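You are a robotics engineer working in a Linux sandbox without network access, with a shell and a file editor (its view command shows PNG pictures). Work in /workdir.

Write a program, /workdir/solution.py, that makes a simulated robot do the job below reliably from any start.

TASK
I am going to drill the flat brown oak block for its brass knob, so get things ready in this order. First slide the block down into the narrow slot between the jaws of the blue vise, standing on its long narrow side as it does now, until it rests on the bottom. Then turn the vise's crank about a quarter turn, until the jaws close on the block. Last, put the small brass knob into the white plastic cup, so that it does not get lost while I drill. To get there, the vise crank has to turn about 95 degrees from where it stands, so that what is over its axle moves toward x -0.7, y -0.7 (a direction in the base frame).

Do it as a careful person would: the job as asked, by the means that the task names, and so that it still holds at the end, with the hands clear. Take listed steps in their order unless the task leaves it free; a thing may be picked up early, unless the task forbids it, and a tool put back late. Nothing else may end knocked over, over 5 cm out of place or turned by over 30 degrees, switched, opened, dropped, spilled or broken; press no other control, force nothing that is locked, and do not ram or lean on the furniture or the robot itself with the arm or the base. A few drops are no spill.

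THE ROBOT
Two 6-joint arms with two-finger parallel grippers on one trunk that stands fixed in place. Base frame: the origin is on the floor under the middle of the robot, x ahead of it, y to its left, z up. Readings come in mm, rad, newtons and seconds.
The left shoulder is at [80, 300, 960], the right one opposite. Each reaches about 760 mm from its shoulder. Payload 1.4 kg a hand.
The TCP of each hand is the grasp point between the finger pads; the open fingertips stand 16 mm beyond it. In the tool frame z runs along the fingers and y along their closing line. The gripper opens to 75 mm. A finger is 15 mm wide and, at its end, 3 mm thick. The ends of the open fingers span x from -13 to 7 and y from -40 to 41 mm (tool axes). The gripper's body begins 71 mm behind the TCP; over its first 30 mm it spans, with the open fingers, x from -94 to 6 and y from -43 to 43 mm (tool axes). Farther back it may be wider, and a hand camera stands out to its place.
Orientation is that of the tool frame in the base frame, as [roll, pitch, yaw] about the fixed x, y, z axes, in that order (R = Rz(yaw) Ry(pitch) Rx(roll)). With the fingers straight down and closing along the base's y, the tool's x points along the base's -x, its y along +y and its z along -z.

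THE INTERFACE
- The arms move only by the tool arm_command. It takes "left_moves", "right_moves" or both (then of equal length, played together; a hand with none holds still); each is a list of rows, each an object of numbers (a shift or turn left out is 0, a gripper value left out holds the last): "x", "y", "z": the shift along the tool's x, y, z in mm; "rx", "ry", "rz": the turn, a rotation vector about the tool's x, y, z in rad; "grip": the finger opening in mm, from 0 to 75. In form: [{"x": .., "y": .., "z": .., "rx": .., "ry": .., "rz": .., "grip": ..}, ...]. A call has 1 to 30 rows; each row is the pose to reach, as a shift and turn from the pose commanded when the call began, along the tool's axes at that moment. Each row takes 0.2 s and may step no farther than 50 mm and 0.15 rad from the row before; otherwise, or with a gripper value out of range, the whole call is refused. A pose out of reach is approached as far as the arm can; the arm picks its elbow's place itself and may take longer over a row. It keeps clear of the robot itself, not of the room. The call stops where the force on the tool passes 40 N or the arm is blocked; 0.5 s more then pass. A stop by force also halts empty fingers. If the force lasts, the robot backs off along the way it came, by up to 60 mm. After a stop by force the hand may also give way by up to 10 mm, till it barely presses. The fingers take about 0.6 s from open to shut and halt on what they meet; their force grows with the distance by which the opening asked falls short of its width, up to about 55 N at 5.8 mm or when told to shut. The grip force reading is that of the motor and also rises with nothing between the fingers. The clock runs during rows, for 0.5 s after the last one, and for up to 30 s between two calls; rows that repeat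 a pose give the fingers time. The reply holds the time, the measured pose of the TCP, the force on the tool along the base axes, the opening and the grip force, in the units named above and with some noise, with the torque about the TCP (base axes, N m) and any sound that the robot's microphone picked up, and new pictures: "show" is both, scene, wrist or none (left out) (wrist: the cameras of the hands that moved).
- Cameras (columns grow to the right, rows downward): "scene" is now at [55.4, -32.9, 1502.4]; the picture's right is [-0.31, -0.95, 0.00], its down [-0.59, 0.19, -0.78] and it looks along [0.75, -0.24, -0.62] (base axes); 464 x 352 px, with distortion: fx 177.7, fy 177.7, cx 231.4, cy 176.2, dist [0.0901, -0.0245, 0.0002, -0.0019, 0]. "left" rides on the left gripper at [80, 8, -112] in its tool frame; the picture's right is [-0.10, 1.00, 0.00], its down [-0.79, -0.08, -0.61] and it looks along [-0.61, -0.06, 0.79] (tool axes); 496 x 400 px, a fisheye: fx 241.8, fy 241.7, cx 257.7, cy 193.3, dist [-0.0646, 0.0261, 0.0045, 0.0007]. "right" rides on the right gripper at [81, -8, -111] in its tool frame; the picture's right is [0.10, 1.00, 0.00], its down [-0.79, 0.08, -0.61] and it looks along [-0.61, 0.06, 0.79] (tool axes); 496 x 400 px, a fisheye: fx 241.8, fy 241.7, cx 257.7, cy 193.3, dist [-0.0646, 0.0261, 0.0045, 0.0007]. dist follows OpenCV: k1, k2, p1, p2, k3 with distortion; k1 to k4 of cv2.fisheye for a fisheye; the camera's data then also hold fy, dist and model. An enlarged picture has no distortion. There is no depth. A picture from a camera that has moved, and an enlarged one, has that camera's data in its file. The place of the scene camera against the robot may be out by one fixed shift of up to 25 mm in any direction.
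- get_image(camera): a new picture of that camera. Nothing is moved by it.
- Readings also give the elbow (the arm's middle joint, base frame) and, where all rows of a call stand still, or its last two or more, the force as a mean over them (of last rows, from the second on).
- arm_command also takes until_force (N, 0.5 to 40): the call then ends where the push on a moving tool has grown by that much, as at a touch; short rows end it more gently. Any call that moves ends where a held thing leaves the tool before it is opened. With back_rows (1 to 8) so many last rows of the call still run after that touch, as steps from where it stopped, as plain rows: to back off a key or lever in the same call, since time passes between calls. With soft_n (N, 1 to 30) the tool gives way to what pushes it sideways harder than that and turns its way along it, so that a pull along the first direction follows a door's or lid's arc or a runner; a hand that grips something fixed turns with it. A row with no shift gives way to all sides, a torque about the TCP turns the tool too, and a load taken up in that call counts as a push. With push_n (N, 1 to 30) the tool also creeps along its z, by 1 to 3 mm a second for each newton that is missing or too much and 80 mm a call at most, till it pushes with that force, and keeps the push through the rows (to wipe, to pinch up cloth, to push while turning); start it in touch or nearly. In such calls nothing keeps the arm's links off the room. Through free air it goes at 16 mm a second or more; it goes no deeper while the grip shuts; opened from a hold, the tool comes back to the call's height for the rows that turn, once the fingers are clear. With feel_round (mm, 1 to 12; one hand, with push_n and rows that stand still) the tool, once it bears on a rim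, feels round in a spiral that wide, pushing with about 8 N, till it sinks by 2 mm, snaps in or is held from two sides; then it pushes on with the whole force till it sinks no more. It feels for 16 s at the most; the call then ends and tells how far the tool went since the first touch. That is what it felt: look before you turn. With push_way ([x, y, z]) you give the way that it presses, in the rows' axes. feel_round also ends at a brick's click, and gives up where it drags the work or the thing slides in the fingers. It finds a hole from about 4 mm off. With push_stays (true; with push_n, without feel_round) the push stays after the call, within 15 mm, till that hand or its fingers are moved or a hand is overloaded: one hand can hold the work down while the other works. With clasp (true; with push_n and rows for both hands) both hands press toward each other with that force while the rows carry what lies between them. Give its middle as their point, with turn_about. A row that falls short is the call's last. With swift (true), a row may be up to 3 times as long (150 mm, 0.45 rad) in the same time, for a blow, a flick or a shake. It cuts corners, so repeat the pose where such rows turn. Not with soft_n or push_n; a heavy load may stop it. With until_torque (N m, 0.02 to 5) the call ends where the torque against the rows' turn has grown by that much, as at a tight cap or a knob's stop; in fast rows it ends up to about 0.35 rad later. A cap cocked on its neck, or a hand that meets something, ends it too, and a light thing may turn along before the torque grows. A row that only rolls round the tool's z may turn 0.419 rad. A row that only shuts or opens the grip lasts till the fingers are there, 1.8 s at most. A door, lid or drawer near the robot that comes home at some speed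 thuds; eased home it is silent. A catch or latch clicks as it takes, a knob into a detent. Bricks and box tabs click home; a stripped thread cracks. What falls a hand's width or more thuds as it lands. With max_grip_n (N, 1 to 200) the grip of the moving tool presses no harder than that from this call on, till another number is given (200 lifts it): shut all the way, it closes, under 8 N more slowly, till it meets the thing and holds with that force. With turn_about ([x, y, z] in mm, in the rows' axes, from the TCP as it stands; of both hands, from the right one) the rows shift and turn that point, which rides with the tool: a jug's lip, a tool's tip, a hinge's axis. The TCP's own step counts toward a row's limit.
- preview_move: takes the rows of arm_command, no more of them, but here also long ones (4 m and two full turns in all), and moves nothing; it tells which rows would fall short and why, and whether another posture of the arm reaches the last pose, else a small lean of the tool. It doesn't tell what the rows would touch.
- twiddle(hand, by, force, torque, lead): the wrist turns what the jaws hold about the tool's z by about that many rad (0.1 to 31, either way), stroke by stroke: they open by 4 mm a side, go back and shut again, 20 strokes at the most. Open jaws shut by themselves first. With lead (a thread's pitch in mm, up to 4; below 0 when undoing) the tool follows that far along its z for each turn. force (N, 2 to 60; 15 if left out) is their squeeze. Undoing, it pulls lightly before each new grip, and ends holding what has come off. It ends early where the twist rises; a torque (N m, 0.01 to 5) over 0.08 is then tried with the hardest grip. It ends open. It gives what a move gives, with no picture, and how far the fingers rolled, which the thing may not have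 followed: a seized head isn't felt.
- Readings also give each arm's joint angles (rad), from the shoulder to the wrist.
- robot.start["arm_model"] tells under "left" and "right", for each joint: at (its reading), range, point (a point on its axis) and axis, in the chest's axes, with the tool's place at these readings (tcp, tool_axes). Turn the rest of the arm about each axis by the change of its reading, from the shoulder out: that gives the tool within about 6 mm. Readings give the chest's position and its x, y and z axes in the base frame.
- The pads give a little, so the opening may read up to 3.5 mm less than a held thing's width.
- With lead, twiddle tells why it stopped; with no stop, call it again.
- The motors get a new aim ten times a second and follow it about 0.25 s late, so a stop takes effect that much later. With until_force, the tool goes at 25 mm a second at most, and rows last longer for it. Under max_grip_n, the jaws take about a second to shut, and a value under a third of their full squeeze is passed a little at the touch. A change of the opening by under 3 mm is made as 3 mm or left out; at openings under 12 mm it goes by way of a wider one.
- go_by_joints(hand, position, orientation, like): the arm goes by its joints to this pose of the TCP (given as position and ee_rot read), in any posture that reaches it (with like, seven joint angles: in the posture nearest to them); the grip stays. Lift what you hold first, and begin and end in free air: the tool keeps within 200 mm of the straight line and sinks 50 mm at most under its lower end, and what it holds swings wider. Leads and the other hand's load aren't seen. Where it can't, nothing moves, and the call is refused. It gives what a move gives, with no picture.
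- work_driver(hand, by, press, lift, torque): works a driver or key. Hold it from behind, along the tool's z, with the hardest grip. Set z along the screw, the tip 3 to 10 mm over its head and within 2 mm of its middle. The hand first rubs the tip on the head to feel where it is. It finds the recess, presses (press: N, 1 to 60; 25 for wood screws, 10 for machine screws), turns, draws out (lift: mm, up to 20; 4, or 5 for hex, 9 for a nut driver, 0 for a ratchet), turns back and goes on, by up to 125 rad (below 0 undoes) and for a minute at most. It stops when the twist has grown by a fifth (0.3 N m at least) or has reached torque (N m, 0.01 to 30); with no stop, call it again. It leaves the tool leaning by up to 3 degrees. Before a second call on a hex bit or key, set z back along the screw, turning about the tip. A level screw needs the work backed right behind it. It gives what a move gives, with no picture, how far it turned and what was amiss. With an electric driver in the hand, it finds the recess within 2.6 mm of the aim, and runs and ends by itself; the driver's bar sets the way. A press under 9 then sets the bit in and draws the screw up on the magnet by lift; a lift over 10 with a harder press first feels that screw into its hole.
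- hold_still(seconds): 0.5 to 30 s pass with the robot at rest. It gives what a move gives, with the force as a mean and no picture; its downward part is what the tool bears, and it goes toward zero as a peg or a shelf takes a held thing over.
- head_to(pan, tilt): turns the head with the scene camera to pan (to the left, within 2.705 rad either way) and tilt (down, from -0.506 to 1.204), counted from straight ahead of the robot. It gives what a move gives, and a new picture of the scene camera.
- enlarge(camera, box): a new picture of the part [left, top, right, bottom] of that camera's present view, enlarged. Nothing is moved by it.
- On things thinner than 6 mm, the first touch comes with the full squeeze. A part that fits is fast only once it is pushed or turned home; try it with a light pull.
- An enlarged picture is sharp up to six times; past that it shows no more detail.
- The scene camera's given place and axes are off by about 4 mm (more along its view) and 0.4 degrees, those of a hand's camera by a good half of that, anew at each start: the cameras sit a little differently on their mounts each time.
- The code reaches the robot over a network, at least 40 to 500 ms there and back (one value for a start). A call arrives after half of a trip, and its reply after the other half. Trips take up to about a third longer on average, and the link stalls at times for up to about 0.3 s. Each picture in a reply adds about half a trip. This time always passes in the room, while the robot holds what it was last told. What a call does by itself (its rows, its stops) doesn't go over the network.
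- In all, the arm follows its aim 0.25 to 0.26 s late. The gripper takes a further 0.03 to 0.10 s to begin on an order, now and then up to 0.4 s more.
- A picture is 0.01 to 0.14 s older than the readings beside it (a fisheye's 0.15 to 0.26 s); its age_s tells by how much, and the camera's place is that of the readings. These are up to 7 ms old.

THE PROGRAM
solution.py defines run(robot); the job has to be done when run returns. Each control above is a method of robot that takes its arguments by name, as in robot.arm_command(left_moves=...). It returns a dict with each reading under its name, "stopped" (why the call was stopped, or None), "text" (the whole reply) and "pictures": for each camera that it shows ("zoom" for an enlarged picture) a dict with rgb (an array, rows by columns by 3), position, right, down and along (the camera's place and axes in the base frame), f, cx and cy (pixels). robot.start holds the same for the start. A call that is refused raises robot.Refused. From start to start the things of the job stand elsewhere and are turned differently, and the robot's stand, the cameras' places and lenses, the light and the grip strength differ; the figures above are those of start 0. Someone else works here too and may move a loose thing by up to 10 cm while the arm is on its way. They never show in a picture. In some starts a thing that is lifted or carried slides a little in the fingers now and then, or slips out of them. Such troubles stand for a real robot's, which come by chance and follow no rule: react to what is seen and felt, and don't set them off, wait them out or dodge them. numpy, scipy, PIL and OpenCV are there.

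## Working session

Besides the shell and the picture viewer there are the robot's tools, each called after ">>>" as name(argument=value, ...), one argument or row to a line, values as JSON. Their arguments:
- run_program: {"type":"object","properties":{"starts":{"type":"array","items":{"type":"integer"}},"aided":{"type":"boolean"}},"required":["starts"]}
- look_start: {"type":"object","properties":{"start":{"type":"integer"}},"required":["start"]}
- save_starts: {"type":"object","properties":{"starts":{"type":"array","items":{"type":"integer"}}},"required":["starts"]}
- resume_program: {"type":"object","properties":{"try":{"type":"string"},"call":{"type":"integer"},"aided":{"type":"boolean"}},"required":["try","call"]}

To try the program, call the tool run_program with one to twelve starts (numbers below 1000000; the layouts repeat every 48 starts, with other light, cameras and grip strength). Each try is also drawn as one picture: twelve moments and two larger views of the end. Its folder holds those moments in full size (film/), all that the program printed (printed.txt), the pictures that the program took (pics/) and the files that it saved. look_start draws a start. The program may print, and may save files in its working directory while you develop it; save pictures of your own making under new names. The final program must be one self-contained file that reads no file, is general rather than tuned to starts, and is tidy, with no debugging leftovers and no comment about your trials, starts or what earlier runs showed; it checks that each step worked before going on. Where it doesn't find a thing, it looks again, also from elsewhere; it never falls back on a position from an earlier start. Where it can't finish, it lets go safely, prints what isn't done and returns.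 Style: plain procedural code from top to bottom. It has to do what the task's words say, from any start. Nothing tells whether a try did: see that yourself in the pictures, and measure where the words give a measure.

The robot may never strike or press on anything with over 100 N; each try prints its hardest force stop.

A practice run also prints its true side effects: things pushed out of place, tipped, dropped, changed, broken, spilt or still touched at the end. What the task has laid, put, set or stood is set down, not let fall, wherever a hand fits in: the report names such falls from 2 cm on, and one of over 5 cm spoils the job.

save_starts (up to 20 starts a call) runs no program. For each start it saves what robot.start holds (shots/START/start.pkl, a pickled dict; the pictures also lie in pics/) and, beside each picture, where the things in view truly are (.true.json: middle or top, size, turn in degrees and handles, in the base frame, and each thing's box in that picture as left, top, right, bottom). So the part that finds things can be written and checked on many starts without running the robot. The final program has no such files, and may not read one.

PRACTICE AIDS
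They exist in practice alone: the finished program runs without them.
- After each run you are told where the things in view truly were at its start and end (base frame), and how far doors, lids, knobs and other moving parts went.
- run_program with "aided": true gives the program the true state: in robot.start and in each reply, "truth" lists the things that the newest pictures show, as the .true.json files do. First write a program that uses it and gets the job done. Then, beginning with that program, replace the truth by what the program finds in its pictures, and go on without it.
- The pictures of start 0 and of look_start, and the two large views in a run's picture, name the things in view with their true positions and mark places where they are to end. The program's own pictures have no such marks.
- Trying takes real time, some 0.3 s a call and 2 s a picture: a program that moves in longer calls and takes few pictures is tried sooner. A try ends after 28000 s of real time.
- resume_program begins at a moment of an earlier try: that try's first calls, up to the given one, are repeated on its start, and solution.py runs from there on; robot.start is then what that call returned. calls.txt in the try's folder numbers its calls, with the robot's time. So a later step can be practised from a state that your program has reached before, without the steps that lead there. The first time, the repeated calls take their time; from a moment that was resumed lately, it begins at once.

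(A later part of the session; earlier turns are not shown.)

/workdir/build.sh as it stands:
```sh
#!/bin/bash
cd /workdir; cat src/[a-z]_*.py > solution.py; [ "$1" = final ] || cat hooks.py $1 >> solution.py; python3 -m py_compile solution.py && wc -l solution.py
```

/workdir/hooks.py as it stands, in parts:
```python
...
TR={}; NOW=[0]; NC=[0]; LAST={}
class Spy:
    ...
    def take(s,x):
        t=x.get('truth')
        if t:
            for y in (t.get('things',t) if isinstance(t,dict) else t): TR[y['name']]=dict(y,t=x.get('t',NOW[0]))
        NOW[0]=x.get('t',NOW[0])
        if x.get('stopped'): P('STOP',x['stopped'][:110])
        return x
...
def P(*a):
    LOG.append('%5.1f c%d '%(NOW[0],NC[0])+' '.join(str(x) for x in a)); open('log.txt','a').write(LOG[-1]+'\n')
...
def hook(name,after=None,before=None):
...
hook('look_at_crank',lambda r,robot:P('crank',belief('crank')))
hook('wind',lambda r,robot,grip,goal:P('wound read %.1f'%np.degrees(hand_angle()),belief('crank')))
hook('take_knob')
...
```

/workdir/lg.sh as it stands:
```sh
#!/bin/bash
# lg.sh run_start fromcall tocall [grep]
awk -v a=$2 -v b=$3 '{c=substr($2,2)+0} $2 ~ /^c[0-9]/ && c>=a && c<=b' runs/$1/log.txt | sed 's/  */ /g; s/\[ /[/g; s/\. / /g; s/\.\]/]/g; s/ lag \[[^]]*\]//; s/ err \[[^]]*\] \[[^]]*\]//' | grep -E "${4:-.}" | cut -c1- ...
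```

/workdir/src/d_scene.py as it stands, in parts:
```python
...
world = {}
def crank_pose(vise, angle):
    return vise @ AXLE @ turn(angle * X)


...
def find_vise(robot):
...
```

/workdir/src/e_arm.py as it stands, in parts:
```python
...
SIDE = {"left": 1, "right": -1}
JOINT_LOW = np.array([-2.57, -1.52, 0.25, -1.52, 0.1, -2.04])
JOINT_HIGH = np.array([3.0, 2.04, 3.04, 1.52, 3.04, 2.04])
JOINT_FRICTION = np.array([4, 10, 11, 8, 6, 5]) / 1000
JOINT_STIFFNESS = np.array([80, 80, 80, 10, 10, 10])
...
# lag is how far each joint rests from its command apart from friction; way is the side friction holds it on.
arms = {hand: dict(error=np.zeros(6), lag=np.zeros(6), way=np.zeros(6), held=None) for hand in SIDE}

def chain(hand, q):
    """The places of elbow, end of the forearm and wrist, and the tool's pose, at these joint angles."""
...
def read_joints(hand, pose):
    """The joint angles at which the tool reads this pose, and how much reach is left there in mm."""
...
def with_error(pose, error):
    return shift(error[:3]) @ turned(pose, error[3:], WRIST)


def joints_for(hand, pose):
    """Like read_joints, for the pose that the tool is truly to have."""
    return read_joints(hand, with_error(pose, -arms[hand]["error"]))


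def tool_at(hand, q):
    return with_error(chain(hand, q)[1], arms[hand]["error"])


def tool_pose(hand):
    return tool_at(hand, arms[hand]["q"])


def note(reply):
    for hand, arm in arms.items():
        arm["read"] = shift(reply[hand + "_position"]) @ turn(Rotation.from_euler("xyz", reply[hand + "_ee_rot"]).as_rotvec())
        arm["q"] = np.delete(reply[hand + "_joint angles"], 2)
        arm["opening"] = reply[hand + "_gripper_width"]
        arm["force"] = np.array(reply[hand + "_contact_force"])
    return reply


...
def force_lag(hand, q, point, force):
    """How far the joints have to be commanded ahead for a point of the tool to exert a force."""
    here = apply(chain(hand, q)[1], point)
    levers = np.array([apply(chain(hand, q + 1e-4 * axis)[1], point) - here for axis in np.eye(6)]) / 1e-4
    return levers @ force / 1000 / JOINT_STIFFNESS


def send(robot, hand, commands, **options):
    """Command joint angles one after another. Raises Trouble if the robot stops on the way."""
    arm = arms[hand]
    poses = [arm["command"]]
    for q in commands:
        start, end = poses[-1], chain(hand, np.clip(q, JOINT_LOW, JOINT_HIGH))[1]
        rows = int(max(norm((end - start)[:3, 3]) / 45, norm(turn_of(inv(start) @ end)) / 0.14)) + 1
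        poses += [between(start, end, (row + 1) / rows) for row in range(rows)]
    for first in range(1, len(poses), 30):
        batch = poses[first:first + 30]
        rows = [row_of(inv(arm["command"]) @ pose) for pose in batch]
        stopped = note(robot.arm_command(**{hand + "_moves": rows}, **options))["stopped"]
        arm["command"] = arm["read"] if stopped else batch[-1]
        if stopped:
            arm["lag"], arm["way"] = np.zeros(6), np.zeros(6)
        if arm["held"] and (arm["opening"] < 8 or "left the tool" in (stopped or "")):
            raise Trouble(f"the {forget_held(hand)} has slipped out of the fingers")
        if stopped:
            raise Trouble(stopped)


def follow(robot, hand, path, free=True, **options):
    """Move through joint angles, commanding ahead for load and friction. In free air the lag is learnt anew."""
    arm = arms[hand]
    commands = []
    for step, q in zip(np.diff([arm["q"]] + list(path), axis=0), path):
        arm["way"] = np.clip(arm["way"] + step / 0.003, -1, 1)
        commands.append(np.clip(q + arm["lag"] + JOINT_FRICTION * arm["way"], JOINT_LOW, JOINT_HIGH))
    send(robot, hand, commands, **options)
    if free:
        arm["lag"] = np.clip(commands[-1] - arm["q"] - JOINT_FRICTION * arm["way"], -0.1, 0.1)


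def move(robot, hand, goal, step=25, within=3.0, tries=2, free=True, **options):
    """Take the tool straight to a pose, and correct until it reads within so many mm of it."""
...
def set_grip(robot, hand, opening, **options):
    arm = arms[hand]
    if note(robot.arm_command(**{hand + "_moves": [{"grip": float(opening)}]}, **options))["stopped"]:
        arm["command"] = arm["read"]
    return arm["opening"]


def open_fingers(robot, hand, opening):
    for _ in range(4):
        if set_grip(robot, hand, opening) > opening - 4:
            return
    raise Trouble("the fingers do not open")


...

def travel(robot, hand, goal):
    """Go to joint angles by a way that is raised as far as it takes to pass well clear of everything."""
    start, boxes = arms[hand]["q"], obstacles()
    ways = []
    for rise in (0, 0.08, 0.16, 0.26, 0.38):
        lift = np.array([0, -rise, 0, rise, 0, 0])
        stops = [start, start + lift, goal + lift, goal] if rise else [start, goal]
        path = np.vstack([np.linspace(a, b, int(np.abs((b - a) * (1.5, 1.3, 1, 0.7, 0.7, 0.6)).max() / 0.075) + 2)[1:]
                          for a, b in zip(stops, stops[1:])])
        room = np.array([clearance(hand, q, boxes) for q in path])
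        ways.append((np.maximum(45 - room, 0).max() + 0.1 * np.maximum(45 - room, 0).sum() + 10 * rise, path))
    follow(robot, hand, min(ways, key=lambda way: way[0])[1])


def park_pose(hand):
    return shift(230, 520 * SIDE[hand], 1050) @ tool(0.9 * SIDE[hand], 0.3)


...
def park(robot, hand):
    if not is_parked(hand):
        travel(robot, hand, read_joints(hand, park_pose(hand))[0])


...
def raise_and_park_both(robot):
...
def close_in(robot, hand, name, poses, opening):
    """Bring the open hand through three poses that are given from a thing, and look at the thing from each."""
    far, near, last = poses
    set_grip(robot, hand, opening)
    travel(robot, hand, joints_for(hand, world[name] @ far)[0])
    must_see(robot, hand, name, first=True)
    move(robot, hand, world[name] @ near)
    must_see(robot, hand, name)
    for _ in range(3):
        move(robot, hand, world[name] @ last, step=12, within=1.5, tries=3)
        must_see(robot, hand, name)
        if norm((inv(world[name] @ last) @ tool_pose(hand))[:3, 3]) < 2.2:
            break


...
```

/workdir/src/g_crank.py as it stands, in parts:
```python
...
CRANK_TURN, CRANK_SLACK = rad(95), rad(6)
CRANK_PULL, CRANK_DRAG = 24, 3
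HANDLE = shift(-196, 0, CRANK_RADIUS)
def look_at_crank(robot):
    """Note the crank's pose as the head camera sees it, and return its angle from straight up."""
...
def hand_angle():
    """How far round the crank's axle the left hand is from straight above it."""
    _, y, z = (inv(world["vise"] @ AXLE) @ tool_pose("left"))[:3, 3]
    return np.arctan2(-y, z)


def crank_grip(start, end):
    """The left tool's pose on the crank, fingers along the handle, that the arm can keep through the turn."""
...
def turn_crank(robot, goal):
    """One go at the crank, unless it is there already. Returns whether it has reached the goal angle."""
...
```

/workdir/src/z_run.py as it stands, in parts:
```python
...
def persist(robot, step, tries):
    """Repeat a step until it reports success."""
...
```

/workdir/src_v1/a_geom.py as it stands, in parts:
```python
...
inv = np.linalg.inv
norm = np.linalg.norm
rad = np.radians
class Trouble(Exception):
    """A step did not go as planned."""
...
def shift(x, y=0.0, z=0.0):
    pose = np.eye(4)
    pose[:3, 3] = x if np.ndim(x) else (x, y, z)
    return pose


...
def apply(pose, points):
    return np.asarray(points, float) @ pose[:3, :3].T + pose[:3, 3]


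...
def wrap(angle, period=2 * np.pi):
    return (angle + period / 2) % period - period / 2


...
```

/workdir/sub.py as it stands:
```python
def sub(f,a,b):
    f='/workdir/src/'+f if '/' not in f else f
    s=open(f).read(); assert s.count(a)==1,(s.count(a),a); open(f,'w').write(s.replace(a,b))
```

```bash
cd /workdir; cat e22.py | head -40; for d in runs/031* runs/032* runs/033*; do ls $d | head; cat $d/*.txt | grep -i "reach" | cut -c1-260 | head -8; done; ./lg.sh 030_start24 100 125
```

```text
def _run(robot):
    note(robot.start)
    for arm in arms.values(): arm["command"]=arm["read"]
    print(robot.start['arm_model']['right'].keys(),robot.start['arm_model']['right'].get('range'))
    # for j in robot.start['arm_model']['right']['joints']] if 'joints' in robot.start['arm_model']['right'] else str(robot.start['arm_model']['right'])[:900])
    raise_and_park_both(robot)
    arm=arms['right']; home=shift(480,-300,1130)@tool(0,1.4)
    def go(p,n=None,full=0):
        a=arm['command']; n=int(max(norm((p-a)[:3,3])/40,norm(turn_of(inv(a)@p))/0.13))+1
        rows=[row_of(inv(a)@between(a,p,(k+1)/n)) for k in range(n)]
        r=note(robot.arm_command(right_moves=rows)); arm['command']=p
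        d=inv(p)@arm['read']; q,sp=read_joints('right',p)
        print([l for l in r['text'].split('\n') if l.startswith(('right ','left ')) and 'allow' not in l], arm['q'].round(3).tolist())
        print('spare %.1f'%sp,q.round(2).tolist(),'off',(arm['read']-p)[:3,3],np.degrees(turn_of(d)),'')
    def sync(p):
        t=NOW[0]; r=note(robot.go_by_joints(hand='right',position=p[:3,3].tolist(),orientation=Rotation.from_matrix(p[:3,:3]).as_euler('xyz').tolist())); arm['command']=p
        print('  sync %.1fs'%(NOW[0]-t),(arm['read']-p)[:3,3],np.degrees(turn_of(inv(p)@arm['read'])))
    go(home)
    go(shift(800,-300,1130)@tool(0,1.4),full=1); go(home); sync(home)
    for e in (0.5,0.42,0.35,0.25):
        go(chain('right',np.array([0,1.0,e,0,1.57,0]))[1])
    go(home); sync(home)
    for w in (1.45,1.54,1.56,1.7):
        go(chain('right',np.array([0,0.5,1.3,w,1.57,0]))[1])
    go(home); sync(home)
    for r in (1.9,2.0,2.1): go(chain('right',np.array([0,0.2,1.5,0.3,1.57,r]))[1])
calls.txt
film
film.png
log.txt
pics
printed.txt
solution.py
calls.txt
film
film.png
log.txt
pics
printed.txt
solution.py
spare 180.9 [0.0, -0.31, 2.11, -0.06, 1.57, -0.0] off [-1.4 -0.2  4.9] [ 0.3 -0.4  0.3] every row is in reach
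spare -36.3 [0.0, 1.09, 0.24, 0.41, 1.57, -0.0] off [-42.1   0.4   8.6] [ 0.3 -1.4  0.4] right hand would fall short: row 8, 9 (row 8: the arm is stretched; short by 6.0 mm and 0.0 rad; no clear posture reaches the last pose from here)
spare 180.9 [0.0, -0.31, 2.11, -0.06, 1.57, -0.0] off [-39.3   0.5   1.7] [-0.1 -0.5  0.3] every row is in reach
spare 4.3 [0.0, 1.0, 0.5, 0.0, 1.57, -0.0] off [-3.3  3.5  8.1] [ 0.2 -1.3  0.2] every row is in reach
spare 2.1 [0.0, 1.0, 0.42, -0.0, 1.57, 0.0] off [-6.7  2.5 23.5] [ 0.2 -2.6  0.2] every row is in reach
spare 0.8 [0.0, 1.0, 0.35, 0.0, 1.57, 0.0] off [0.2 2.3 2.4] [ 0.2 -0.6  0.1] every row is in reach
spare 0.0 [0.0, 1.0, 0.25, 0.0, 1.57, 0.0] off [  7.3   1.5 -22.6] [0.1 2.7 0.1] every row is in reach
spare 180.9 [0.0, -0.31, 2.11, -0.06, 1.57, -0.0] off [ 3.5 -1.   8.1] [ 0.1 -1.  -0. ] every row is in reach
calls.txt
film
film.png
log.txt
pics
printed.txt
solution.py
['right hand out of reach, approached as far as the arm can: row 8 (row 8: the arm is stretched; short by 6.0 mm and 0.0 rad)'] [0.003, 0.97, 0.398, 0.349, 1.581, 0.009]
['right hand out of reach, approached as far as the arm can: row 1 (row 1: joint 4 at its end (1 is at the shoulder); short by 4.0 mm and 0.017 rad)'] [0.003, 0.492, 1.311, 1.524, 1.574, 0.0]
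['right hand out of reach, approached as far as the arm can: row 1 (row 1: joint 4 at its end (1 is at the shoulder); short by 15.0 mm and 0.07 rad)'] [0.003, 0.492, 1.319, 1.524, 1.573, 0.002]
 95.5 c101 sight block sup 0.89 0.80 0.95 0.92 d [-1.4 -0.6 0.8] [-0.3 -2.2 42.1] yaw -3.8 tilt 1.3 | true [0 -2 42] yaw -5 tilt 2
 97.7 c102 move [-7 -45 59] miss [0.2 -2.6 9.3] 1.9 F [4 2 4]
 97.7 c104 sight block sup 0.89 0.79 0.95 0.92 d [0.3 0.1 0.5] [-0.1 -1.7 43.1] yaw -3.4 tilt 2.6 | true [0 -1 43] yaw -5 tilt 2
 99.7 c105 grip 55 -> 54.6
 99.7 c105 released
110.4 c108 travel right [38 53 -236 113 75 60]
110.4 c109 inslot True 0.98 [2.2 1.8 37 ] yaw 2.4 tilt 0.0 | true [2 2 37] yaw 2 tilt 0
110.4 c110 crank angle 0.6 true 0.0 jaw 0.0
112.0 c111 grip 60 -> 60.0
116.4 c112 travel left [-12 15 -8 -0 -11 -7]
116.4 c113 sight crank sup 0.97 0.89 d [-4.2 1.4 5.4] angle 0.8 true 0.0 jaw 0.0
118.6 c115 move [-242 9 62] miss [-0.4 0.3 0.6] 0.3 F [0 0 -2]
118.6 c116 sight crank sup 0.97 0.90 d [1 -1.5 -1.5] angle 1.3 true 0.0 jaw 0.0
122.1 c119 move [-196 -2 47] miss [0.6 0.2 -1.8] 0.6 F [-1 -0 -1]
122.1 c120 sight crank sup 0.99 0.90 d [-0.4 2.2 0.4] angle 0.6 true 0.0 jaw 0.0
123.5 c121 grip 0 -> 21.3
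140.3 c125 wound read 96.2 angle 0.6 true 94.4 jaw 1.2
```

```bash
cd /workdir; python3 - <<'E'
from sub import sub
sub('e_arm.py','''JOINT_FRICTION =''','''COMMAND_LOW, COMMAND_HIGH = JOINT_LOW + (0.02, 0.02, 0.11, 0.02, 0.02, 0.02), JOINT_HIGH - 0.02
JOINT_FRICTION =''')
sub('e_arm.py','''arms = {hand: dict(error=np.zeros(6), lag=np.zeros(6), way=np.zeros(6), held=None) for hand in SIDE}''',
'''# command is the pose last commanded; adrift is set where the robot has cut a command short.
arms = {hand: dict(error=np.zeros(6), lag=np.zeros(6), way=np.zeros(6), held=None, adrift=False) for hand in SIDE}''')
sub('e_arm.py','''chain(hand, np.clip(q, JOINT_LOW, JOINT_HIGH))[1]''','''chain(hand, q)[1]''')
sub('e_arm.py','''        stopped = note(robot.arm_command(**{hand + "_moves": rows}, **options))["stopped"]
        arm["command"] = arm["read"] if stopped else batch[-1]
''','''        reply = note(robot.arm_command(**{hand + "_moves": rows}, **options))
        stopped = reply["stopped"]
        arm["command"] = arm["read"] if stopped else batch[-1]
        arm["adrift"] = not stopped and (arm["adrift"] or "out of reach" in reply["text"])
''')
sub('e_arm.py','''JOINT_FRICTION * arm["way"], JOINT_LOW, JOINT_HIGH))''','''JOINT_FRICTION * arm["way"], COMMAND_LOW, COMMAND_HIGH))''')
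sub('e_arm.py','''def travel(robot, hand, goal):
    """Go to joint angles by a way that is raised as far as it takes to pass well clear of everything."""
    start, boxes''','''def go_by_joints(robot, hand, q):
    """Command joint angles outright, which also makes the commanded pose known again."""
    arm, pose = arms[hand], chain(hand, np.clip(q, COMMAND_LOW, COMMAND_HIGH))[1]
    angles = Rotation.from_matrix(pose[:3, :3]).as_euler("xyz")
    reply = note(robot.go_by_joints(hand=hand, position=pose[:3, 3].tolist(), orientation=angles.tolist(),
                                    like=np.insert(q, 2, 0).tolist()))
    arm.update(command=arm["read"] if reply["stopped"] else pose, lag=np.zeros(6), way=np.zeros(6), adrift=False)


def travel(robot, hand, goal):
    """Go to joint angles by a way that is raised as far as it takes to pass well clear of everything."""
    if arms[hand]["adrift"]:
        go_by_joints(robot, hand, arms[hand]["q"])
    start, boxes''')
sub('e_arm.py','''    follow(robot, hand, min(ways, key=lambda way: way[0])[1])
''','''    follow(robot, hand, min(ways, key=lambda way: way[0])[1])
    if arms[hand]["adrift"]:
        go_by_joints(robot, hand, goal)
''')
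sub('e_arm.py','''    for hand, arm in arms.items():
        arm["command"] = park_pose(hand)
        angles = Rotation.from_matrix(arm["command"][:3, :3]).as_euler("xyz")
        if note(robot.go_by_joints(hand=hand, position=arm["command"][:3, 3].tolist(), orientation=angles.tolist()))["stopped"]:
            arm["command"] = arm["read"]
''','''    for hand in arms:
        go_by_joints(robot, hand, read_joints(hand, park_pose(hand))[0])
''')
sub('e_arm.py','''        if norm((inv(world[name] @ last) @ tool_pose(hand))[:3, 3]) < 2.2:
            break
''','''        miss = norm((inv(world[name] @ last) @ tool_pose(hand))[:3, 3])
        if miss < 2.2:
            break
    if miss > 8:
        raise Trouble(f"the hand does not get to the {name}")
''')
sub('/workdir/hooks.py','''        if x.get('stopped'):''','''        if 'out of reach' in x.get('text',''): P('OOR',[l for l in x['text'].split('\\n') if 'out of reach' in l][0][:5]+x['text'].split('as far as the arm can:')[1].split('\\n')[0][-110:])
        if x.get('stopped'):''')
E
cat > e23.py <<'E'

def W(s): open('res.txt','a').write(s+'\n')
def st(): c,j=TR['vise crank']['now'],TR['vise jaw']['now']; return '%.0f:%+.2f'%(c,j-c/72)
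_lead=lead_handle
def lead_handle(robot,grip,angles,shares):
    pairs=list(np.broadcast(angles,shares)); V=world['vise']; arm=arms['left']; out=[]
    for i in range(0,len(pairs),6):
        a,s=np.array(pairs[i:i+6]).T
        try: _lead(robot,grip,a,s)
        finally:
            F=V[:3,:3].T@arm['force']; p=apply(inv(V),tool_pose('left')[:3,3]); c=apply(inv(V),with_error(arm['command'],arm['error'])[:3,3])
            cq=read_joints('left',arm['command'])[0]; lim=np.minimum(cq-COMMAND_LOW,COMMAND_HIGH-cq)
            W('%3.0f %s F %s x %.1f cmd %.0f r %.1f lim%d %.2f'%(np.degrees(a[-1]),st(),F.round(),p[0],c[0]-p[0],np.hypot(p[1],p[2]+28),lim.argmin(),lim.min()))
def _run(robot):
    note(robot.start)
    for arm in arms.values(): arm["command"]=arm["read"]
    raise_and_park_both(robot); find_vise(robot)
    turn_crank(robot,look_at_crank(robot)+CRANK_TURN); W('end '+st())
E
./build.sh e23.py
```

```text
1483 solution.py
```

>>> run_program(
  starts=[15,26,10,0],
  aided=true,
)

```text
start 15: the program ran to its end; ended at 54 s after 40 calls; force stops 0; side effects: none; picture: runs/034_start15/film.png
truly, at the start (base frame, mm): oak block middle [622.0, -136.0, 917.0], turned 90.0 degrees; vise jaws top [731.0, 4.0, 958.0], turned -135.0 degrees; vise crank middle [625.0, 111.0, 960.0], turned to 0.0 degrees (shut 0.0, open 360.0); cabinet knob middle [524.0, -244.0, 893.0], turned -22.0 degrees; oil measuring cup middle [716.0, -308.0, 930.0], turned -33.0 degrees; drive sprocket middle [481.0, -410.0, 886.0], turned 45.0 degrees; drive sprocket middle [382.0, -509.0, 886.0], turned 45.0 degrees; rag cabinet top drawer middle [631.0, -349.0, 713.0], slid to -0.0 (shut 0.0, open 392.0); valve cover middle [530.0, -601.0, 902.0], turned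 45.0 degrees; vise jaw middle [700.0, 36.0, 968.0], slid to 0.0 (shut 0.0, open 42.0)
truly, at the end (base frame, mm): oak block middle [622.0, -136.0, 917.0], turned 90.0 degrees; vise crank middle [605.0, 89.0, 926.0], turned to 97.9 degrees (shut 0.0, open 360.0); cabinet knob middle [524.0, -244.0, 893.0], turned -22.0 degrees; oil measuring cup middle [716.0, -308.0, 930.0], turned -33.0 degrees; drive sprocket middle [382.0, -509.0, 886.0], turned 45.0 degrees; drive sprocket middle [481.0, -410.0, 886.0], turned 45.0 degrees; valve cover middle [530.0, -601.0, 902.0], turned 45.0 degrees; washer heat dial middle [-1.0, -748.0, 800.0], turned to -0.0 degrees (shut 0.0, open 80.0)
truly, parts that move: vise crank turns from 0 (shut) to 360 (open) degrees: 0 at the start, 0 to 97.9 on the way, 97.9 at the end; rag cabinet top drawer slides from 0 (shut) to 392 (open) mm: -0 at the start, -0 to -0 on the way, -0 at the end; vise jaw slides from 0 (shut) to 42 (open) mm: 0 at the start, 0 to 1.2 on the way, 1.2 at the end; washer heat dial turns from 0 (shut) to 80 (open) degrees: -0 at the start, -0 to -0 on the way, -0 at the end
t 54 calls 40

start 26: the program ran to its end; ended at 84 s after 44 calls; force stops 1, the hardest at 61 N; side effects: none; picture: runs/034_start26/film.png
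truly, at the start (base frame, mm): oak block middle [574.0, -56.0, 917.0], turned -81.0 degrees; vise jaws top [564.0, 270.0, 958.0], turned -90.0 degrees; vise crank middle [413.0, 270.0, 960.0], turned to 0.0 degrees (shut 0.0, open 360.0); cabinet knob middle [571.0, -201.0, 893.0], turned -32.0 degrees; oil measuring cup middle [726.0, -144.0, 930.0], turned -142.0 degrees; vise jaw middle [519.0, 270.0, 968.0], slid to 0.0 (shut 0.0, open 42.0); drive sprocket middle [680.0, -314.0, 886.0], turned 90.0 degrees; drive sprocket middle [680.0, -454.0, 886.0], turned 90.0 degrees; sponge middle [734.0, 321.0, 896.0]
truly, at the end (base frame, mm): oak block middle [574.0, -56.0, 917.0], turned -81.0 degrees; vise crank middle [413.0, 240.0, 934.0], turned to 82.7 degrees (shut 0.0, open 360.0); cabinet knob middle [571.0, -201.0, 893.0], turned -32.0 degrees; oil measuring cup middle [726.0, -144.0, 930.0], turned -142.0 degrees; vise jaw middle [519.0, 270.0, 968.0], slid to -0.0 (shut 0.0, open 42.0)
truly, parts that move: vise crank turns from 0 (shut) to 360 (open) degrees: 0 at the start, -0.4 to 84.3 on the way, 82.7 at the end; vise jaw slides from 0 (shut) to 42 (open) mm: 0 at the start, 0 to 5.5 on the way, -0 at the end
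t 83 calls 44  62.2 c38 STOP row 2 (left hand):  61 N (the readings are from after the

start 10: the program ran to its end; ended at 53 s after 44 calls; force stops 0; side effects: none; picture: runs/034_start10/film.png
truly, at the start (base frame, mm): oak block middle [604.0, -157.0, 917.0], turned -156.0 degrees; vise jaws top [767.0, 40.0, 958.0], turned -135.0 degrees; vise crank middle [660.0, 146.0, 960.0], turned to 0.0 degrees (shut 0.0, open 360.0); cabinet knob middle [508.0, -267.0, 893.0], turned -23.0 degrees; oil measuring cup middle [663.0, -372.0, 930.0], turned -85.0 degrees; drive sprocket middle [436.0, -455.0, 886.0], turned 45.0 degrees; drive sprocket middle [337.0, -554.0, 886.0], turned 45.0 degrees; valve cover middle [486.0, -646.0, 902.0], turned 45.0 degrees; rag cabinet top drawer middle [667.0, -313.0, 713.0], slid to -0.0 (shut 0.0, open 392.0); vise jaw middle [735.0, 71.0, 968.0], slid to 0.0 (shut 0.0, open 42.0)
truly, at the end (base frame, mm): oak block middle [604.0, -157.0, 917.0], turned -156.0 degrees; vise crank middle [640.0, 124.0, 928.0], turned to 94.8 degrees (shut 0.0, open 360.0); cabinet knob middle [508.0, -267.0, 893.0], turned -23.0 degrees; oil measuring cup middle [663.0, -372.0, 930.0], turned -85.0 degrees; drive sprocket middle [337.0, -554.0, 886.0], turned 45.0 degrees; drive sprocket middle [436.0, -455.0, 886.0], turned 45.0 degrees; valve cover middle [486.0, -646.0, 902.0], turned 45.0 degrees; washer heat dial middle [34.0, -713.0, 800.0], turned to -0.0 degrees (shut 0.0, open 80.0)
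truly, parts that move: vise crank turns from 0 (shut) to 360 (open) degrees: 0 at the start, -0.1 to 94.8 on the way, 94.8 at the end; rag cabinet top drawer slides from 0 (shut) to 392 (open) mm: -0 at the start, -0 to -0 on the way, -0 at the end; vise jaw slides from 0 (shut) to 42 (open) mm: 0 at the start, 0 to 1.2 on the way, 1.2 at the end; washer heat dial turns from 0 (shut) to 80 (open) degrees: -0 at the start, -0 to -0 on the way, -0 at the end
t 53 calls 44

start 0: the program ran to its end; ended at 52 s after 33 calls; force stops 0; side effects: none; picture: runs/034_start0/film.png
truly, at the start (base frame, mm): oak block middle [625.0, -195.0, 917.0], turned -123.0 degrees; vise jaws top [731.0, -66.0, 958.0], turned -135.0 degrees; vise crank middle [625.0, 40.0, 960.0], turned to 0.0 degrees (shut 0.0, open 360.0); cabinet knob middle [595.0, -343.0, 893.0], turned 73.0 degrees; oil measuring cup middle [728.0, -378.0, 930.0], turned 27.0 degrees; drive sprocket middle [508.0, -454.0, 886.0], turned 45.0 degrees; drive sprocket middle [409.0, -553.0, 886.0], turned 45.0 degrees; rag cabinet top drawer middle [631.0, -419.0, 713.0], slid to -0.0 (shut 0.0, open 392.0); valve cover middle [557.0, -645.0, 902.0], turned 45.0 degrees; vise jaw middle [700.0, -35.0, 968.0], slid to 0.0 (shut 0.0, open 42.0)
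truly, at the end (base frame, mm): oak block middle [625.0, -195.0, 917.0], turned -123.0 degrees; vise crank middle [605.0, 18.0, 926.0], turned to 98.4 degrees (shut 0.0, open 360.0); cabinet knob middle [595.0, -343.0, 893.0], turned 73.0 degrees; oil measuring cup middle [728.0, -378.0, 930.0], turned 27.0 degrees; drive sprocket middle [409.0, -553.0, 886.0], turned 45.0 degrees; drive sprocket middle [508.0, -454.0, 886.0], turned 45.0 degrees; valve cover middle [557.0, -645.0, 902.0], turned 45.0 degrees; washer heat dial middle [-1.0, -819.0, 800.0], turned to -0.0 degrees (shut 0.0, open 80.0)
truly, parts that move: vise crank turns from 0 (shut) to 360 (open) degrees: 0 at the start, -0.2 to 98.4 on the way, 98.4 at the end; rag cabinet top drawer slides from 0 (shut) to 392 (open) mm: -0 at the start, -0 to -0 on the way, -0 at the end; vise jaw slides from 0 (shut) to 42 (open) mm: 0 at the start, 0 to 1.2 on the way, 1.2 at the end; washer heat dial turns from 0 (shut) to 80 (open) degrees: -0 at the start, -0 to -0 on the way, -0 at the end
t 52 calls 33
```

```bash
cd /workdir; for d in runs/034_*; do echo == $d; cat $d/res.txt | sed 's/  */ /g; s/\[ /[/; s/\. / /g; s/\.\]/]/'; grep -E "OOR|STOP" $d/log.txt | cut -c1-150; done
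```

```text
== runs/034_start0
 1 -0:+0.00 F [26 6 1] x -198.9 cmd -41 r 73.7 lim4 0.55
 11 9:-0.13 F [22 4 1] x -199.1 cmd -43 r 73.5 lim4 0.67
 20 19:-0.26 F [25 4 2] x -199.3 cmd -48 r 72.6 lim4 0.79
 30 29:-0.20 F [25 4 1] x -199.3 cmd -52 r 71.7 lim4 0.91
 39 39:-0.24 F [21 3 4] x -198.9 cmd -59 r 71.6 lim4 1.04
 49 53:-0.23 F [23 2 1] x -199.6 cmd -65 r 70.3 lim2 1.09
 58 63:-0.28 F [21 1 3] x -199.3 cmd -71 r 70.1 lim2 1.03
 68 72:-0.31 F [21 1 3] x -200.6 cmd -73 r 70.1 lim2 0.97
 77 82:-0.24 F [21 2 3] x -200.7 cmd -75 r 70.8 lim2 0.92
 86 92:-0.28 F [22 -1 5] x -200.4 cmd -75 r 72.1 lim2 0.88
 93 98:-0.37 F [22 1 4] x -200.2 cmd -74 r 72.7 lim3 0.81
 93 98:-0.17 F [2 -0 0] x -194.3 cmd 4 r 76.8 lim3 0.58
end 98:-0.17
  1.4 c1 OOR left  row 4 (row 4: joint 4 at its end (1 is at the shoulder); short by 31.0 mm and 0.0 rad)
== runs/034_start10
 3 -0:+0.00 F [23 2 -0] x -200.2 cmd -42 r 72.0 lim4 0.39
 12 9:-0.13 F [23 5 1] x -200.0 cmd -41 r 70.8 lim4 0.52
 22 20:-0.27 F [23 7 1] x -200.5 cmd -43 r 69.8 lim4 0.63
 31 29:-0.30 F [22 5 2] x -200.6 cmd -48 r 68.4 lim4 0.74
 41 39:-0.34 F [22 5 3] x -200.6 cmd -53 r 66.9 lim4 0.86
 50 50:-0.19 F [21 2 2] x -201.1 cmd -58 r 65.7 lim4 0.97
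 59 60:-0.23 F [20 1 4] x -201.0 cmd -63 r 64.7 lim2 0.96
 69 70:-0.37 F [23 3 4] x -201.4 cmd -67 r 65.3 lim2 0.88
 78 80:-0.31 F [21 1 3] x -202.2 cmd -69 r 66.6 lim2 0.82
 88 90:-0.35 F [22 3 4] x -202.3 cmd -70 r 66.7 lim2 0.77
 93 95:-0.32 F [24 3 3] x -202.2 cmd -70 r 67.1 lim3 0.68
 93 95:-0.12 F [3 2 0] x -195.6 cmd 7 r 70.7 lim3 0.48
end 95:-0.12
  1.4 c1 OOR left  row 4 (row 4: joint 4 at its end (1 is at the shoulder); short by 22.0 mm and 0.0 rad)
== runs/034_start15
 -0 0:-0.00 F [26 5 0] x -199.6 cmd -40 r 75.8 lim4 0.48
 9 10:-0.14 F [24 5 0] x -200.0 cmd -40 r 74.9 lim4 0.60
 19 20:-0.28 F [23 5 2] x -200.6 cmd -42 r 74.1 lim4 0.72
 28 30:-0.32 F [24 5 1] x -201.4 cmd -46 r 73.4 lim4 0.84
 38 40:-0.36 F [21 2 0] x -201.5 cmd -52 r 73.2 lim4 0.97
 48 50:-0.30 F [21 1 1] x -202.7 cmd -56 r 72.8 lim2 0.95
 57 60:-0.24 F [19 3 2] x -203.2 cmd -61 r 72.6 lim2 0.87
 67 70:-0.28 F [19 2 2] x -203.7 cmd -63 r 72.8 lim2 0.80
 76 80:-0.22 F [17 -0 3] x -204.0 cmd -65 r 74.2 lim2 0.74
 86 90:-0.25 F [18 0 3] x -204.9 cmd -64 r 75.3 lim2 0.69
 92 98:-0.26 F [20 1 4] x -205.5 cmd -62 r 75.4 lim3 0.61
 92 98:-0.16 F [-5 1 0] x -199.0 cmd 8 r 79.1 lim3 0.42
end 98:-0.16
  1.4 c1 OOR left  row 4 (row 4: joint 4 at its end (1 is at the shoulder); short by 27.0 mm and 0.0 rad)
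== runs/034_start26
 1 -0:+0.01 F [27 4 0] x -198.9 cmd -48 r 72.3 lim2 0.24
 11 9:-0.12 F [23 4 0] x -198.6 cmd -50 r 74.2 lim2 0.29
 20 18:-0.25 F [21 3 0] x -198.8 cmd -58 r 75.5 lim2 0.31
 30 28:-0.28 F [19 -0 1] x -198.8 cmd -63 r 76.4 lim2 0.32
 39 37:-0.22 F [14 3 2] x -198.9 cmd -61 r 77.7 lim2 0.32
 49 47:-0.25 F [16 1 7] x -199.3 cmd -61 r 78.5 lim2 0.31
 58 57:-0.19 F [15 -0 3] x -199.3 cmd -55 r 79.1 lim2 0.30
 68 66:-0.22 F [16 -2 5] x -199.3 cmd -48 r 79.6 lim2 0.30
 78 79:+0.50 F [-29 -13 17] x -204.6 cmd -37 r 78.8 lim2 0.28
 87 84:-1.17 F [14 3 -3] x -215.5 cmd 0 r 70.0 lim2 0.32
end 83:+0.05
  1.7 c1 OOR left  row 4 (row 4: joint 4 at its end (1 is at the shoulder); short by 23.0 mm and 0.0 rad)
 62.2 c38 STOP stopped in row 2 (left hand): the force on the tool passed its limit at 61 N (the readings are from after the 
```

```bash
cd /workdir; python3 - <<'E'
from sub import sub
s=open('src/g_crank.py').read()
a=s.index('def lead_handle'); 
s=s[:a]+'''def lead_handle(robot, grip, angles, pulls):
    """Lead the handle through these angles while pulling along it with these forces."""
    path = []
    for angle, pull in np.broadcast(angles, pulls):
        crank = crank_pose(world["vise"], angle)
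        q = joints_for("left", crank @ grip)[0]
        path.append(q + force_lag("left", q, (0, 0, 0), -pull * crank[:3, :3] @ (1, CRANK_DRAG, 0)))
    follow(robot, "left", path, free=False)


def grip_on_handle():
    return inv(crank_pose(world["vise"], hand_angle())) @ tool_pose("left")


def wind(robot, goal):
    """Turn the gripped crank on. A steady pull takes up the spindle's play, so that the jaw follows without jumping."""
    grip, start, pull = grip_on_handle(), hand_angle(), CRANK_PULL - 4
    end = max(start, goal - rad(2))
    angles = np.linspace(start, end, int((end - start) / rad(1.6)) + 2)[1:]
    ramp = np.linspace(0, 1, 7)
    lead_handle(robot, grip, start, pull * ramp[1:])
    for stretch in np.array_split(angles, len(angles) // 6 + 1):
        grip[:3, 3] = grip_on_handle()[:3, 3]
        pull = np.clip(pull + 0.5 * (CRANK_PULL - arms["left"]["force"] @ world["vise"][:3, 0]), 15, 36)
        lead_handle(robot, grip, stretch, pull)
    lead_handle(robot, grip, end, pull * ramp[-2::-1])


def wind_back(robot, goal):
    """Push a shaking crank back with its handle loose between the fingers, until the jaw is at rest again."""
    grip = grip_on_handle()
    grip[:3, 3] = HANDLE[:3, 3]
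    lead_handle(robot, grip, np.arange(hand_angle(), goal - CRANK_TURN + rad(10), -rad(3)), 0)


def turn_crank(robot, goal):
    """One go at the crank, unless it is there already. Returns whether it has reached the goal angle."""
    arm, angle = arms["left"], look_at_crank(robot)
    if wrap(goal - angle) < CRANK_SLACK:
        return True
    grip = crank_grip(angle, goal)
    close_in(robot, "left", "crank", [grip @ shift(0, 0, -back) for back in (95, 50, 0)], 60)
    if not 17 < set_grip(robot, "left", 0, max_grip_n=CRANK_GRIP) < 25:
        raise Trouble("the fingers did not close on the crank's handle")
    lag = arm["lag"]
    for _ in range(4):
        try:
            wind(robot, goal)
            break
        except Trouble as stop:
            arm["lag"] = lag
            if "blocked" not in str(stop):
                open_fingers(robot, "left", 34)
                arm["lag"] = lag
                wind_back(robot, goal)
                break
    open_fingers(robot, "left", 55)
    world["crank"] = crank_pose(world["vise"], hand_angle())
    move(robot, "left", shift(-70 * world["vise"][:3, 0]) @ tool_pose("left"), step=12, tries=1)
    park(robot, "left")
    return wrap(goal - look_at_crank(robot)) < CRANK_SLACK
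'''
s=s.replace('CRANK_PULL, CRANK_DRAG = 24, 3','CRANK_GRIP, CRANK_PULL, CRANK_DRAG = 35, 26, 0.12')
open('src/g_crank.py','w').write(s)
sub('/workdir/hooks.py',"hook('wind',lambda r,robot,grip,goal:","hook('wind',lambda r,robot,goal:")
E
cat > e23.py <<'E'

def W(s): open('res.txt','a').write(s+' ')
def st(): c,j=TR['vise crank']['now'],TR['vise jaw']['now']; return '%.0f:%+.2f'%(c,j-c/72)
_lead=lead_handle
def lead_handle(robot,grip,angles,pulls):
    V=world['vise']; arm=arms['left']
    try: _lead(robot,grip,angles,pulls)
    finally:
        F=V[:3,:3].T@arm['force']; p=apply(inv(V),tool_pose('left')[:3,3])
        W('[%s p%.0f F%.0f/%.0f x%.0f]'%(st(),np.ravel(pulls)[-1],F[0],norm(F),-p[0]))
def _run(robot):
    note(robot.start)
    for arm in arms.values(): arm["command"]=arm["read"]
    raise_and_park_both(robot); find_vise(robot); g=look_at_crank(robot)+CRANK_TURN
    persist(robot,lambda r:turn_crank(r,g),3); W('end '+st()+'\n')
E
./build.sh e23.py
```

```text
1488 solution.py
```

>>> run_program(
  starts=[15,26,4,3],
  aided=true,
)

```text
start 15: the program ran to its end; ended at 58 s after 43 calls; force stops 0; side effects: none; picture: runs/035_start15/film.png
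truly, at the start (base frame, mm): oak block middle [622.0, -136.0, 917.0], turned 90.0 degrees; vise jaws top [731.0, 4.0, 958.0], turned -135.0 degrees; vise crank middle [625.0, 111.0, 960.0], turned to 0.0 degrees (shut 0.0, open 360.0); cabinet knob middle [524.0, -244.0, 893.0], turned -22.0 degrees; oil measuring cup middle [716.0, -308.0, 930.0], turned -33.0 degrees; drive sprocket middle [481.0, -410.0, 886.0], turned 45.0 degrees; drive sprocket middle [382.0, -509.0, 886.0], turned 45.0 degrees; rag cabinet top drawer middle [631.0, -349.0, 713.0], slid to -0.0 (shut 0.0, open 392.0); valve cover middle [530.0, -601.0, 902.0], turned 45.0 degrees; vise jaw middle [700.0, 36.0, 968.0], slid to 0.0 (shut 0.0, open 42.0)
truly, at the end (base frame, mm): oak block middle [622.0, -136.0, 917.0], turned 90.0 degrees; vise crank middle [605.0, 89.0, 924.0], turned to 101.3 degrees (shut 0.0, open 360.0); cabinet knob middle [524.0, -244.0, 893.0], turned -22.0 degrees; oil measuring cup middle [716.0, -308.0, 930.0], turned -33.0 degrees; drive sprocket middle [382.0, -509.0, 886.0], turned 45.0 degrees; drive sprocket middle [481.0, -410.0, 886.0], turned 45.0 degrees; valve cover middle [530.0, -601.0, 902.0], turned 45.0 degrees; washer heat dial middle [-1.0, -748.0, 800.0], turned to -0.0 degrees (shut 0.0, open 80.0)
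truly, parts that move: vise crank turns from 0 (shut) to 360 (open) degrees: 0 at the start, 0 to 101.3 on the way, 101.3 at the end; rag cabinet top drawer slides from 0 (shut) to 392 (open) mm: -0 at the start, -0 to -0 on the way, -0 at the end; vise jaw slides from 0 (shut) to 42 (open) mm: 0 at the start, 0 to 1.4 on the way, 1.4 at the end; washer heat dial turns from 0 (shut) to 80 (open) degrees: -0 at the start, -0 to -0 on the way, -0 at the end
t 58 calls 43

start 26: the program ran to its end; ended at 131 s after 68 calls; force stops 3, the hardest at 225 N; side effects: none; picture: runs/035_start26/film.png
truly, at the start (base frame, mm): oak block middle [574.0, -56.0, 917.0], turned -81.0 degrees; vise jaws top [564.0, 270.0, 958.0], turned -90.0 degrees; vise crank middle [413.0, 270.0, 960.0], turned to 0.0 degrees (shut 0.0, open 360.0); cabinet knob middle [571.0, -201.0, 893.0], turned -32.0 degrees; oil measuring cup middle [726.0, -144.0, 930.0], turned -142.0 degrees; vise jaw middle [519.0, 270.0, 968.0], slid to 0.0 (shut 0.0, open 42.0); drive sprocket middle [680.0, -314.0, 886.0], turned 90.0 degrees; drive sprocket middle [680.0, -454.0, 886.0], turned 90.0 degrees; sponge middle [734.0, 321.0, 896.0]
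truly, at the end (base frame, mm): oak block middle [574.0, -56.0, 917.0], turned -81.0 degrees; vise crank middle [425.0, 247.0, 910.0], turned to 131.0 degrees (shut 0.0, open 360.0); cabinet knob middle [571.0, -201.0, 893.0], turned -32.0 degrees; oil measuring cup middle [726.0, -144.0, 930.0], turned -142.0 degrees; vise jaw middle [531.0, 270.0, 968.0], slid to 11.6 (shut 0.0, open 42.0)
truly, parts that move: vise crank turns from 0 (shut) to 360 (open) degrees: 0 at the start, 0 to 131 on the way, 131 at the end; vise jaw slides from 0 (shut) to 42 (open) mm: 0 at the start, 0 to 11.6 on the way, 11.6 at the end
Trouble: stopped in row 3 (left hand): the force on the tool passed its limit at 225 N (the readings are from after the stop); the commanded pose is now the measured one
t 130 calls 68  53.2 c30 STOP row 4 (left hand): the held thing left the tool; the command;  56.6 c32 STOP row 3 (left hand):  225 N (the readings are from after the; 103.7 c59 STOP row 1 (left hand):  50 N (the readings are from after the ; 110.5 c61 STOP row 6 (left hand):  40 N (the readings are from after the

start 4: the program ran to its end; ended at 101 s after 67 calls; force stops 2, the hardest at 53 N; side effects: none; picture: runs/035_start4/film.png
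truly, at the start (base frame, mm): oak block middle [590.0, 99.0, 917.0], turned 167.0 degrees; vise jaws top [564.0, 270.0, 958.0], turned -90.0 degrees; vise crank middle [413.0, 270.0, 960.0], turned to 0.0 degrees (shut 0.0, open 360.0); cabinet knob middle [678.0, -190.0, 893.0], turned -132.0 degrees; oil measuring cup middle [662.0, -76.0, 930.0], turned -163.0 degrees; vise jaw middle [519.0, 270.0, 968.0], slid to 0.0 (shut 0.0, open 42.0); drive sprocket middle [680.0, -326.0, 886.0], turned 90.0 degrees; drive sprocket middle [680.0, -466.0, 886.0], turned 90.0 degrees
truly, at the end (base frame, mm): oak block middle [590.0, 99.0, 917.0], turned 167.0 degrees; vise crank middle [420.0, 240.0, 928.0], turned to 92.9 degrees (shut 0.0, open 360.0); cabinet knob middle [678.0, -190.0, 893.0], turned -132.0 degrees; oil measuring cup middle [662.0, -76.0, 930.0], turned -163.0 degrees; vise jaw middle [526.0, 270.0, 968.0], slid to 6.2 (shut 0.0, open 42.0)
truly, parts that move: vise crank turns from 0 (shut) to 360 (open) degrees: 0 at the start, -0.1 to 92.9 on the way, 92.9 at the end; vise jaw slides from 0 (shut) to 42 (open) mm: 0 at the start, 0 to 6.6 on the way, 6.2 at the end
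Trouble: the fingers did not close on the crank's handle
t 101 calls 67  41.9 c34 STOP row 3 (left hand):  53 N (the readings are from after the ;  85.3 c62 STOP row 1 (left hand):  46 N (the readings are from after the

start 3: the program ran to its end; ended at 53 s after 38 calls; force stops 0; side effects: none; picture: runs/035_start3/film.png
truly, at the start (base frame, mm): oak block middle [623.0, -139.0, 917.0], turned 31.0 degrees; vise jaws top [696.0, -31.0, 958.0], turned -135.0 degrees; vise crank middle [589.0, 75.0, 960.0], turned to 0.0 degrees (shut 0.0, open 360.0); cabinet knob middle [487.0, -276.0, 893.0], turned -164.0 degrees; oil measuring cup middle [570.0, -327.0, 930.0], turned -152.0 degrees; drive sprocket middle [450.0, -441.0, 886.0], turned 45.0 degrees; drive sprocket middle [351.0, -540.0, 886.0], turned 45.0 degrees; rag cabinet top drawer middle [596.0, -384.0, 713.0], slid to -0.0 (shut 0.0, open 392.0); valve cover middle [500.0, -631.0, 902.0], turned 45.0 degrees; vise jaw middle [664.0, 0.0, 968.0], slid to 0.0 (shut 0.0, open 42.0)
truly, at the end (base frame, mm): oak block middle [623.0, -139.0, 917.0], turned 31.0 degrees; vise crank middle [569.0, 54.0, 927.0], turned to 96.3 degrees (shut 0.0, open 360.0); cabinet knob middle [487.0, -276.0, 893.0], turned -164.0 degrees; oil measuring cup middle [570.0, -327.0, 930.0], turned -152.0 degrees; drive sprocket middle [351.0, -540.0, 886.0], turned 45.0 degrees; drive sprocket middle [450.0, -441.0, 886.0], turned 45.0 degrees; valve cover middle [500.0, -631.0, 902.0], turned 45.0 degrees; washer heat dial middle [-37.0, -784.0, 800.0], turned to -0.0 degrees (shut 0.0, open 80.0)
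truly, parts that move: vise crank turns from 0 (shut) to 360 (open) degrees: 0 at the start, 0 to 96.3 on the way, 96.3 at the end; rag cabinet top drawer slides from 0 (shut) to 392 (open) mm: -0 at the start, -0 to -0 on the way, -0 at the end; vise jaw slides from 0 (shut) to 42 (open) mm: 0 at the start, 0 to 1.2 on the way, 1.1 at the end; washer heat dial turns from 0 (shut) to 80 (open) degrees: -0 at the start, -0 to -0 on the way, -0 at the end
t 53 calls 38
```

```bash
cd /workdir; for d in runs/035_*; do echo == $d; cat $d/res.txt; grep -E "OOR|STOP" $d/log.txt | grep -v " c1 " | cut -c1-150; done
```

```text
== runs/035_start15
[0:-0.01 p22 F22/22 x198] [11:-0.16 p24 F28/29 x200] [21:-0.29 p23 F25/26 x200] [31:-0.33 p23 F25/26 x201] [41:-0.37 p24 F24/25 x202] [51:-0.31 p25 F29/29 x202] [62:-0.36 p23 F23/23 x203] [72:-0.30 p24 F22/22 x206] [84:-0.36 p26 F24/24 x211] [94:-0.31 p27 F23/23 x219] [101:-0.31 p29 F28/28 x225] [101:-0.21 p0 F4/5 x218] end 101:-0.01
 == runs/035_start26
[0:-0.00 p22 F17/17 x199] [13:-0.19 p27 F24/24 x203] [24:-0.24 p28 F15/15 x207] [36:-0.20 p33 F16/17 x214] [46:-0.33 p36 F17/18 x221] [55:-0.27 p36 F19/20 x229] [66:-0.32 p36 F21/22 x237] [67:+0.07 p36 F1/3 x276] [69:+3.64 p0 F-2/3 x226] [99:+4.63 p22 F0/6 x193] [128:+5.43 p35 F3/4 x216] [131:+6.98 p0 F-1/5 x199] end 131:-1.82
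  53.2 c30 STOP stopped in row 4 (left hand): the held thing left the tool; the commanded pose is now the measured one
 56.6 c32 STOP stopped in row 3 (left hand): the force on the tool passed its limit at 225 N (the readings are from after the
 62.6 c35 OOR left  row 4 (row 4: the arm would meet the robot's body; short by 11.0 mm and 0.0 rad)
 64.0 c36 OOR left  row 1 (row 1: the arm would meet the robot's body; short by 7.0 mm and 0.052 rad)
 79.5 c41 OOR left  row 12 (row 12: the arm would meet the robot's body; short by 6.0 mm and 0.035 rad)
103.7 c59 STOP stopped in row 1 (left hand): the force on the tool passed its limit at 50 N (the readings are from after the 
110.5 c61 STOP stopped in row 6 (left hand): the force on the tool passed its limit at 40 N (the readings are from after the 
== runs/035_start3
[1:-0.02 p22 F25/25 x199] [12:-0.17 p23 F25/25 x199] [22:-0.31 p23 F25/25 x200] [33:-0.36 p24 F25/26 x201] [44:-0.42 p24 F28/29 x202] [54:-0.35 p23 F29/29 x202] [64:-0.29 p21 F22/22 x203] [73:-0.41 p23 F26/26 x206] [82:-0.44 p23 F25/25 x209] [89:-0.44 p24 F26/26 x212] [96:-0.44 p24 F28/28 x215] [96:-0.14 p0 F8/9 x210] end 96:-0.24
 == runs/035_start4
[-0:+0.00 p22 F21/21 x199] [10:-0.13 p24 F23/24 x200] [20:-0.27 p26 F18/18 x200] [34:-0.27 p30 F20/20 x203] [45:-0.33 p33 F23/24 x207] [55:-0.37 p34 F22/23 x213] [66:-0.31 p36 F22/23 x220] [75:-0.34 p36 F25/26 x228] [85:+4.42 p36 F-1/1 x243] [84:+0.13 p0 F0/5 x196] end 93:+4.91
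  41.9 c34 STOP stopped in row 3 (left hand): the force on the tool passed its limit at 53 N (the readings are from after the 
 70.5 c44 OOR left  row 19 (row 19: the arm would meet the robot's body; short by 7.0 mm and 0.035 rad)
 85.3 c62 STOP stopped in row 1 (left hand): the force on the tool passed its limit at 46 N (the readings are from after the 
```

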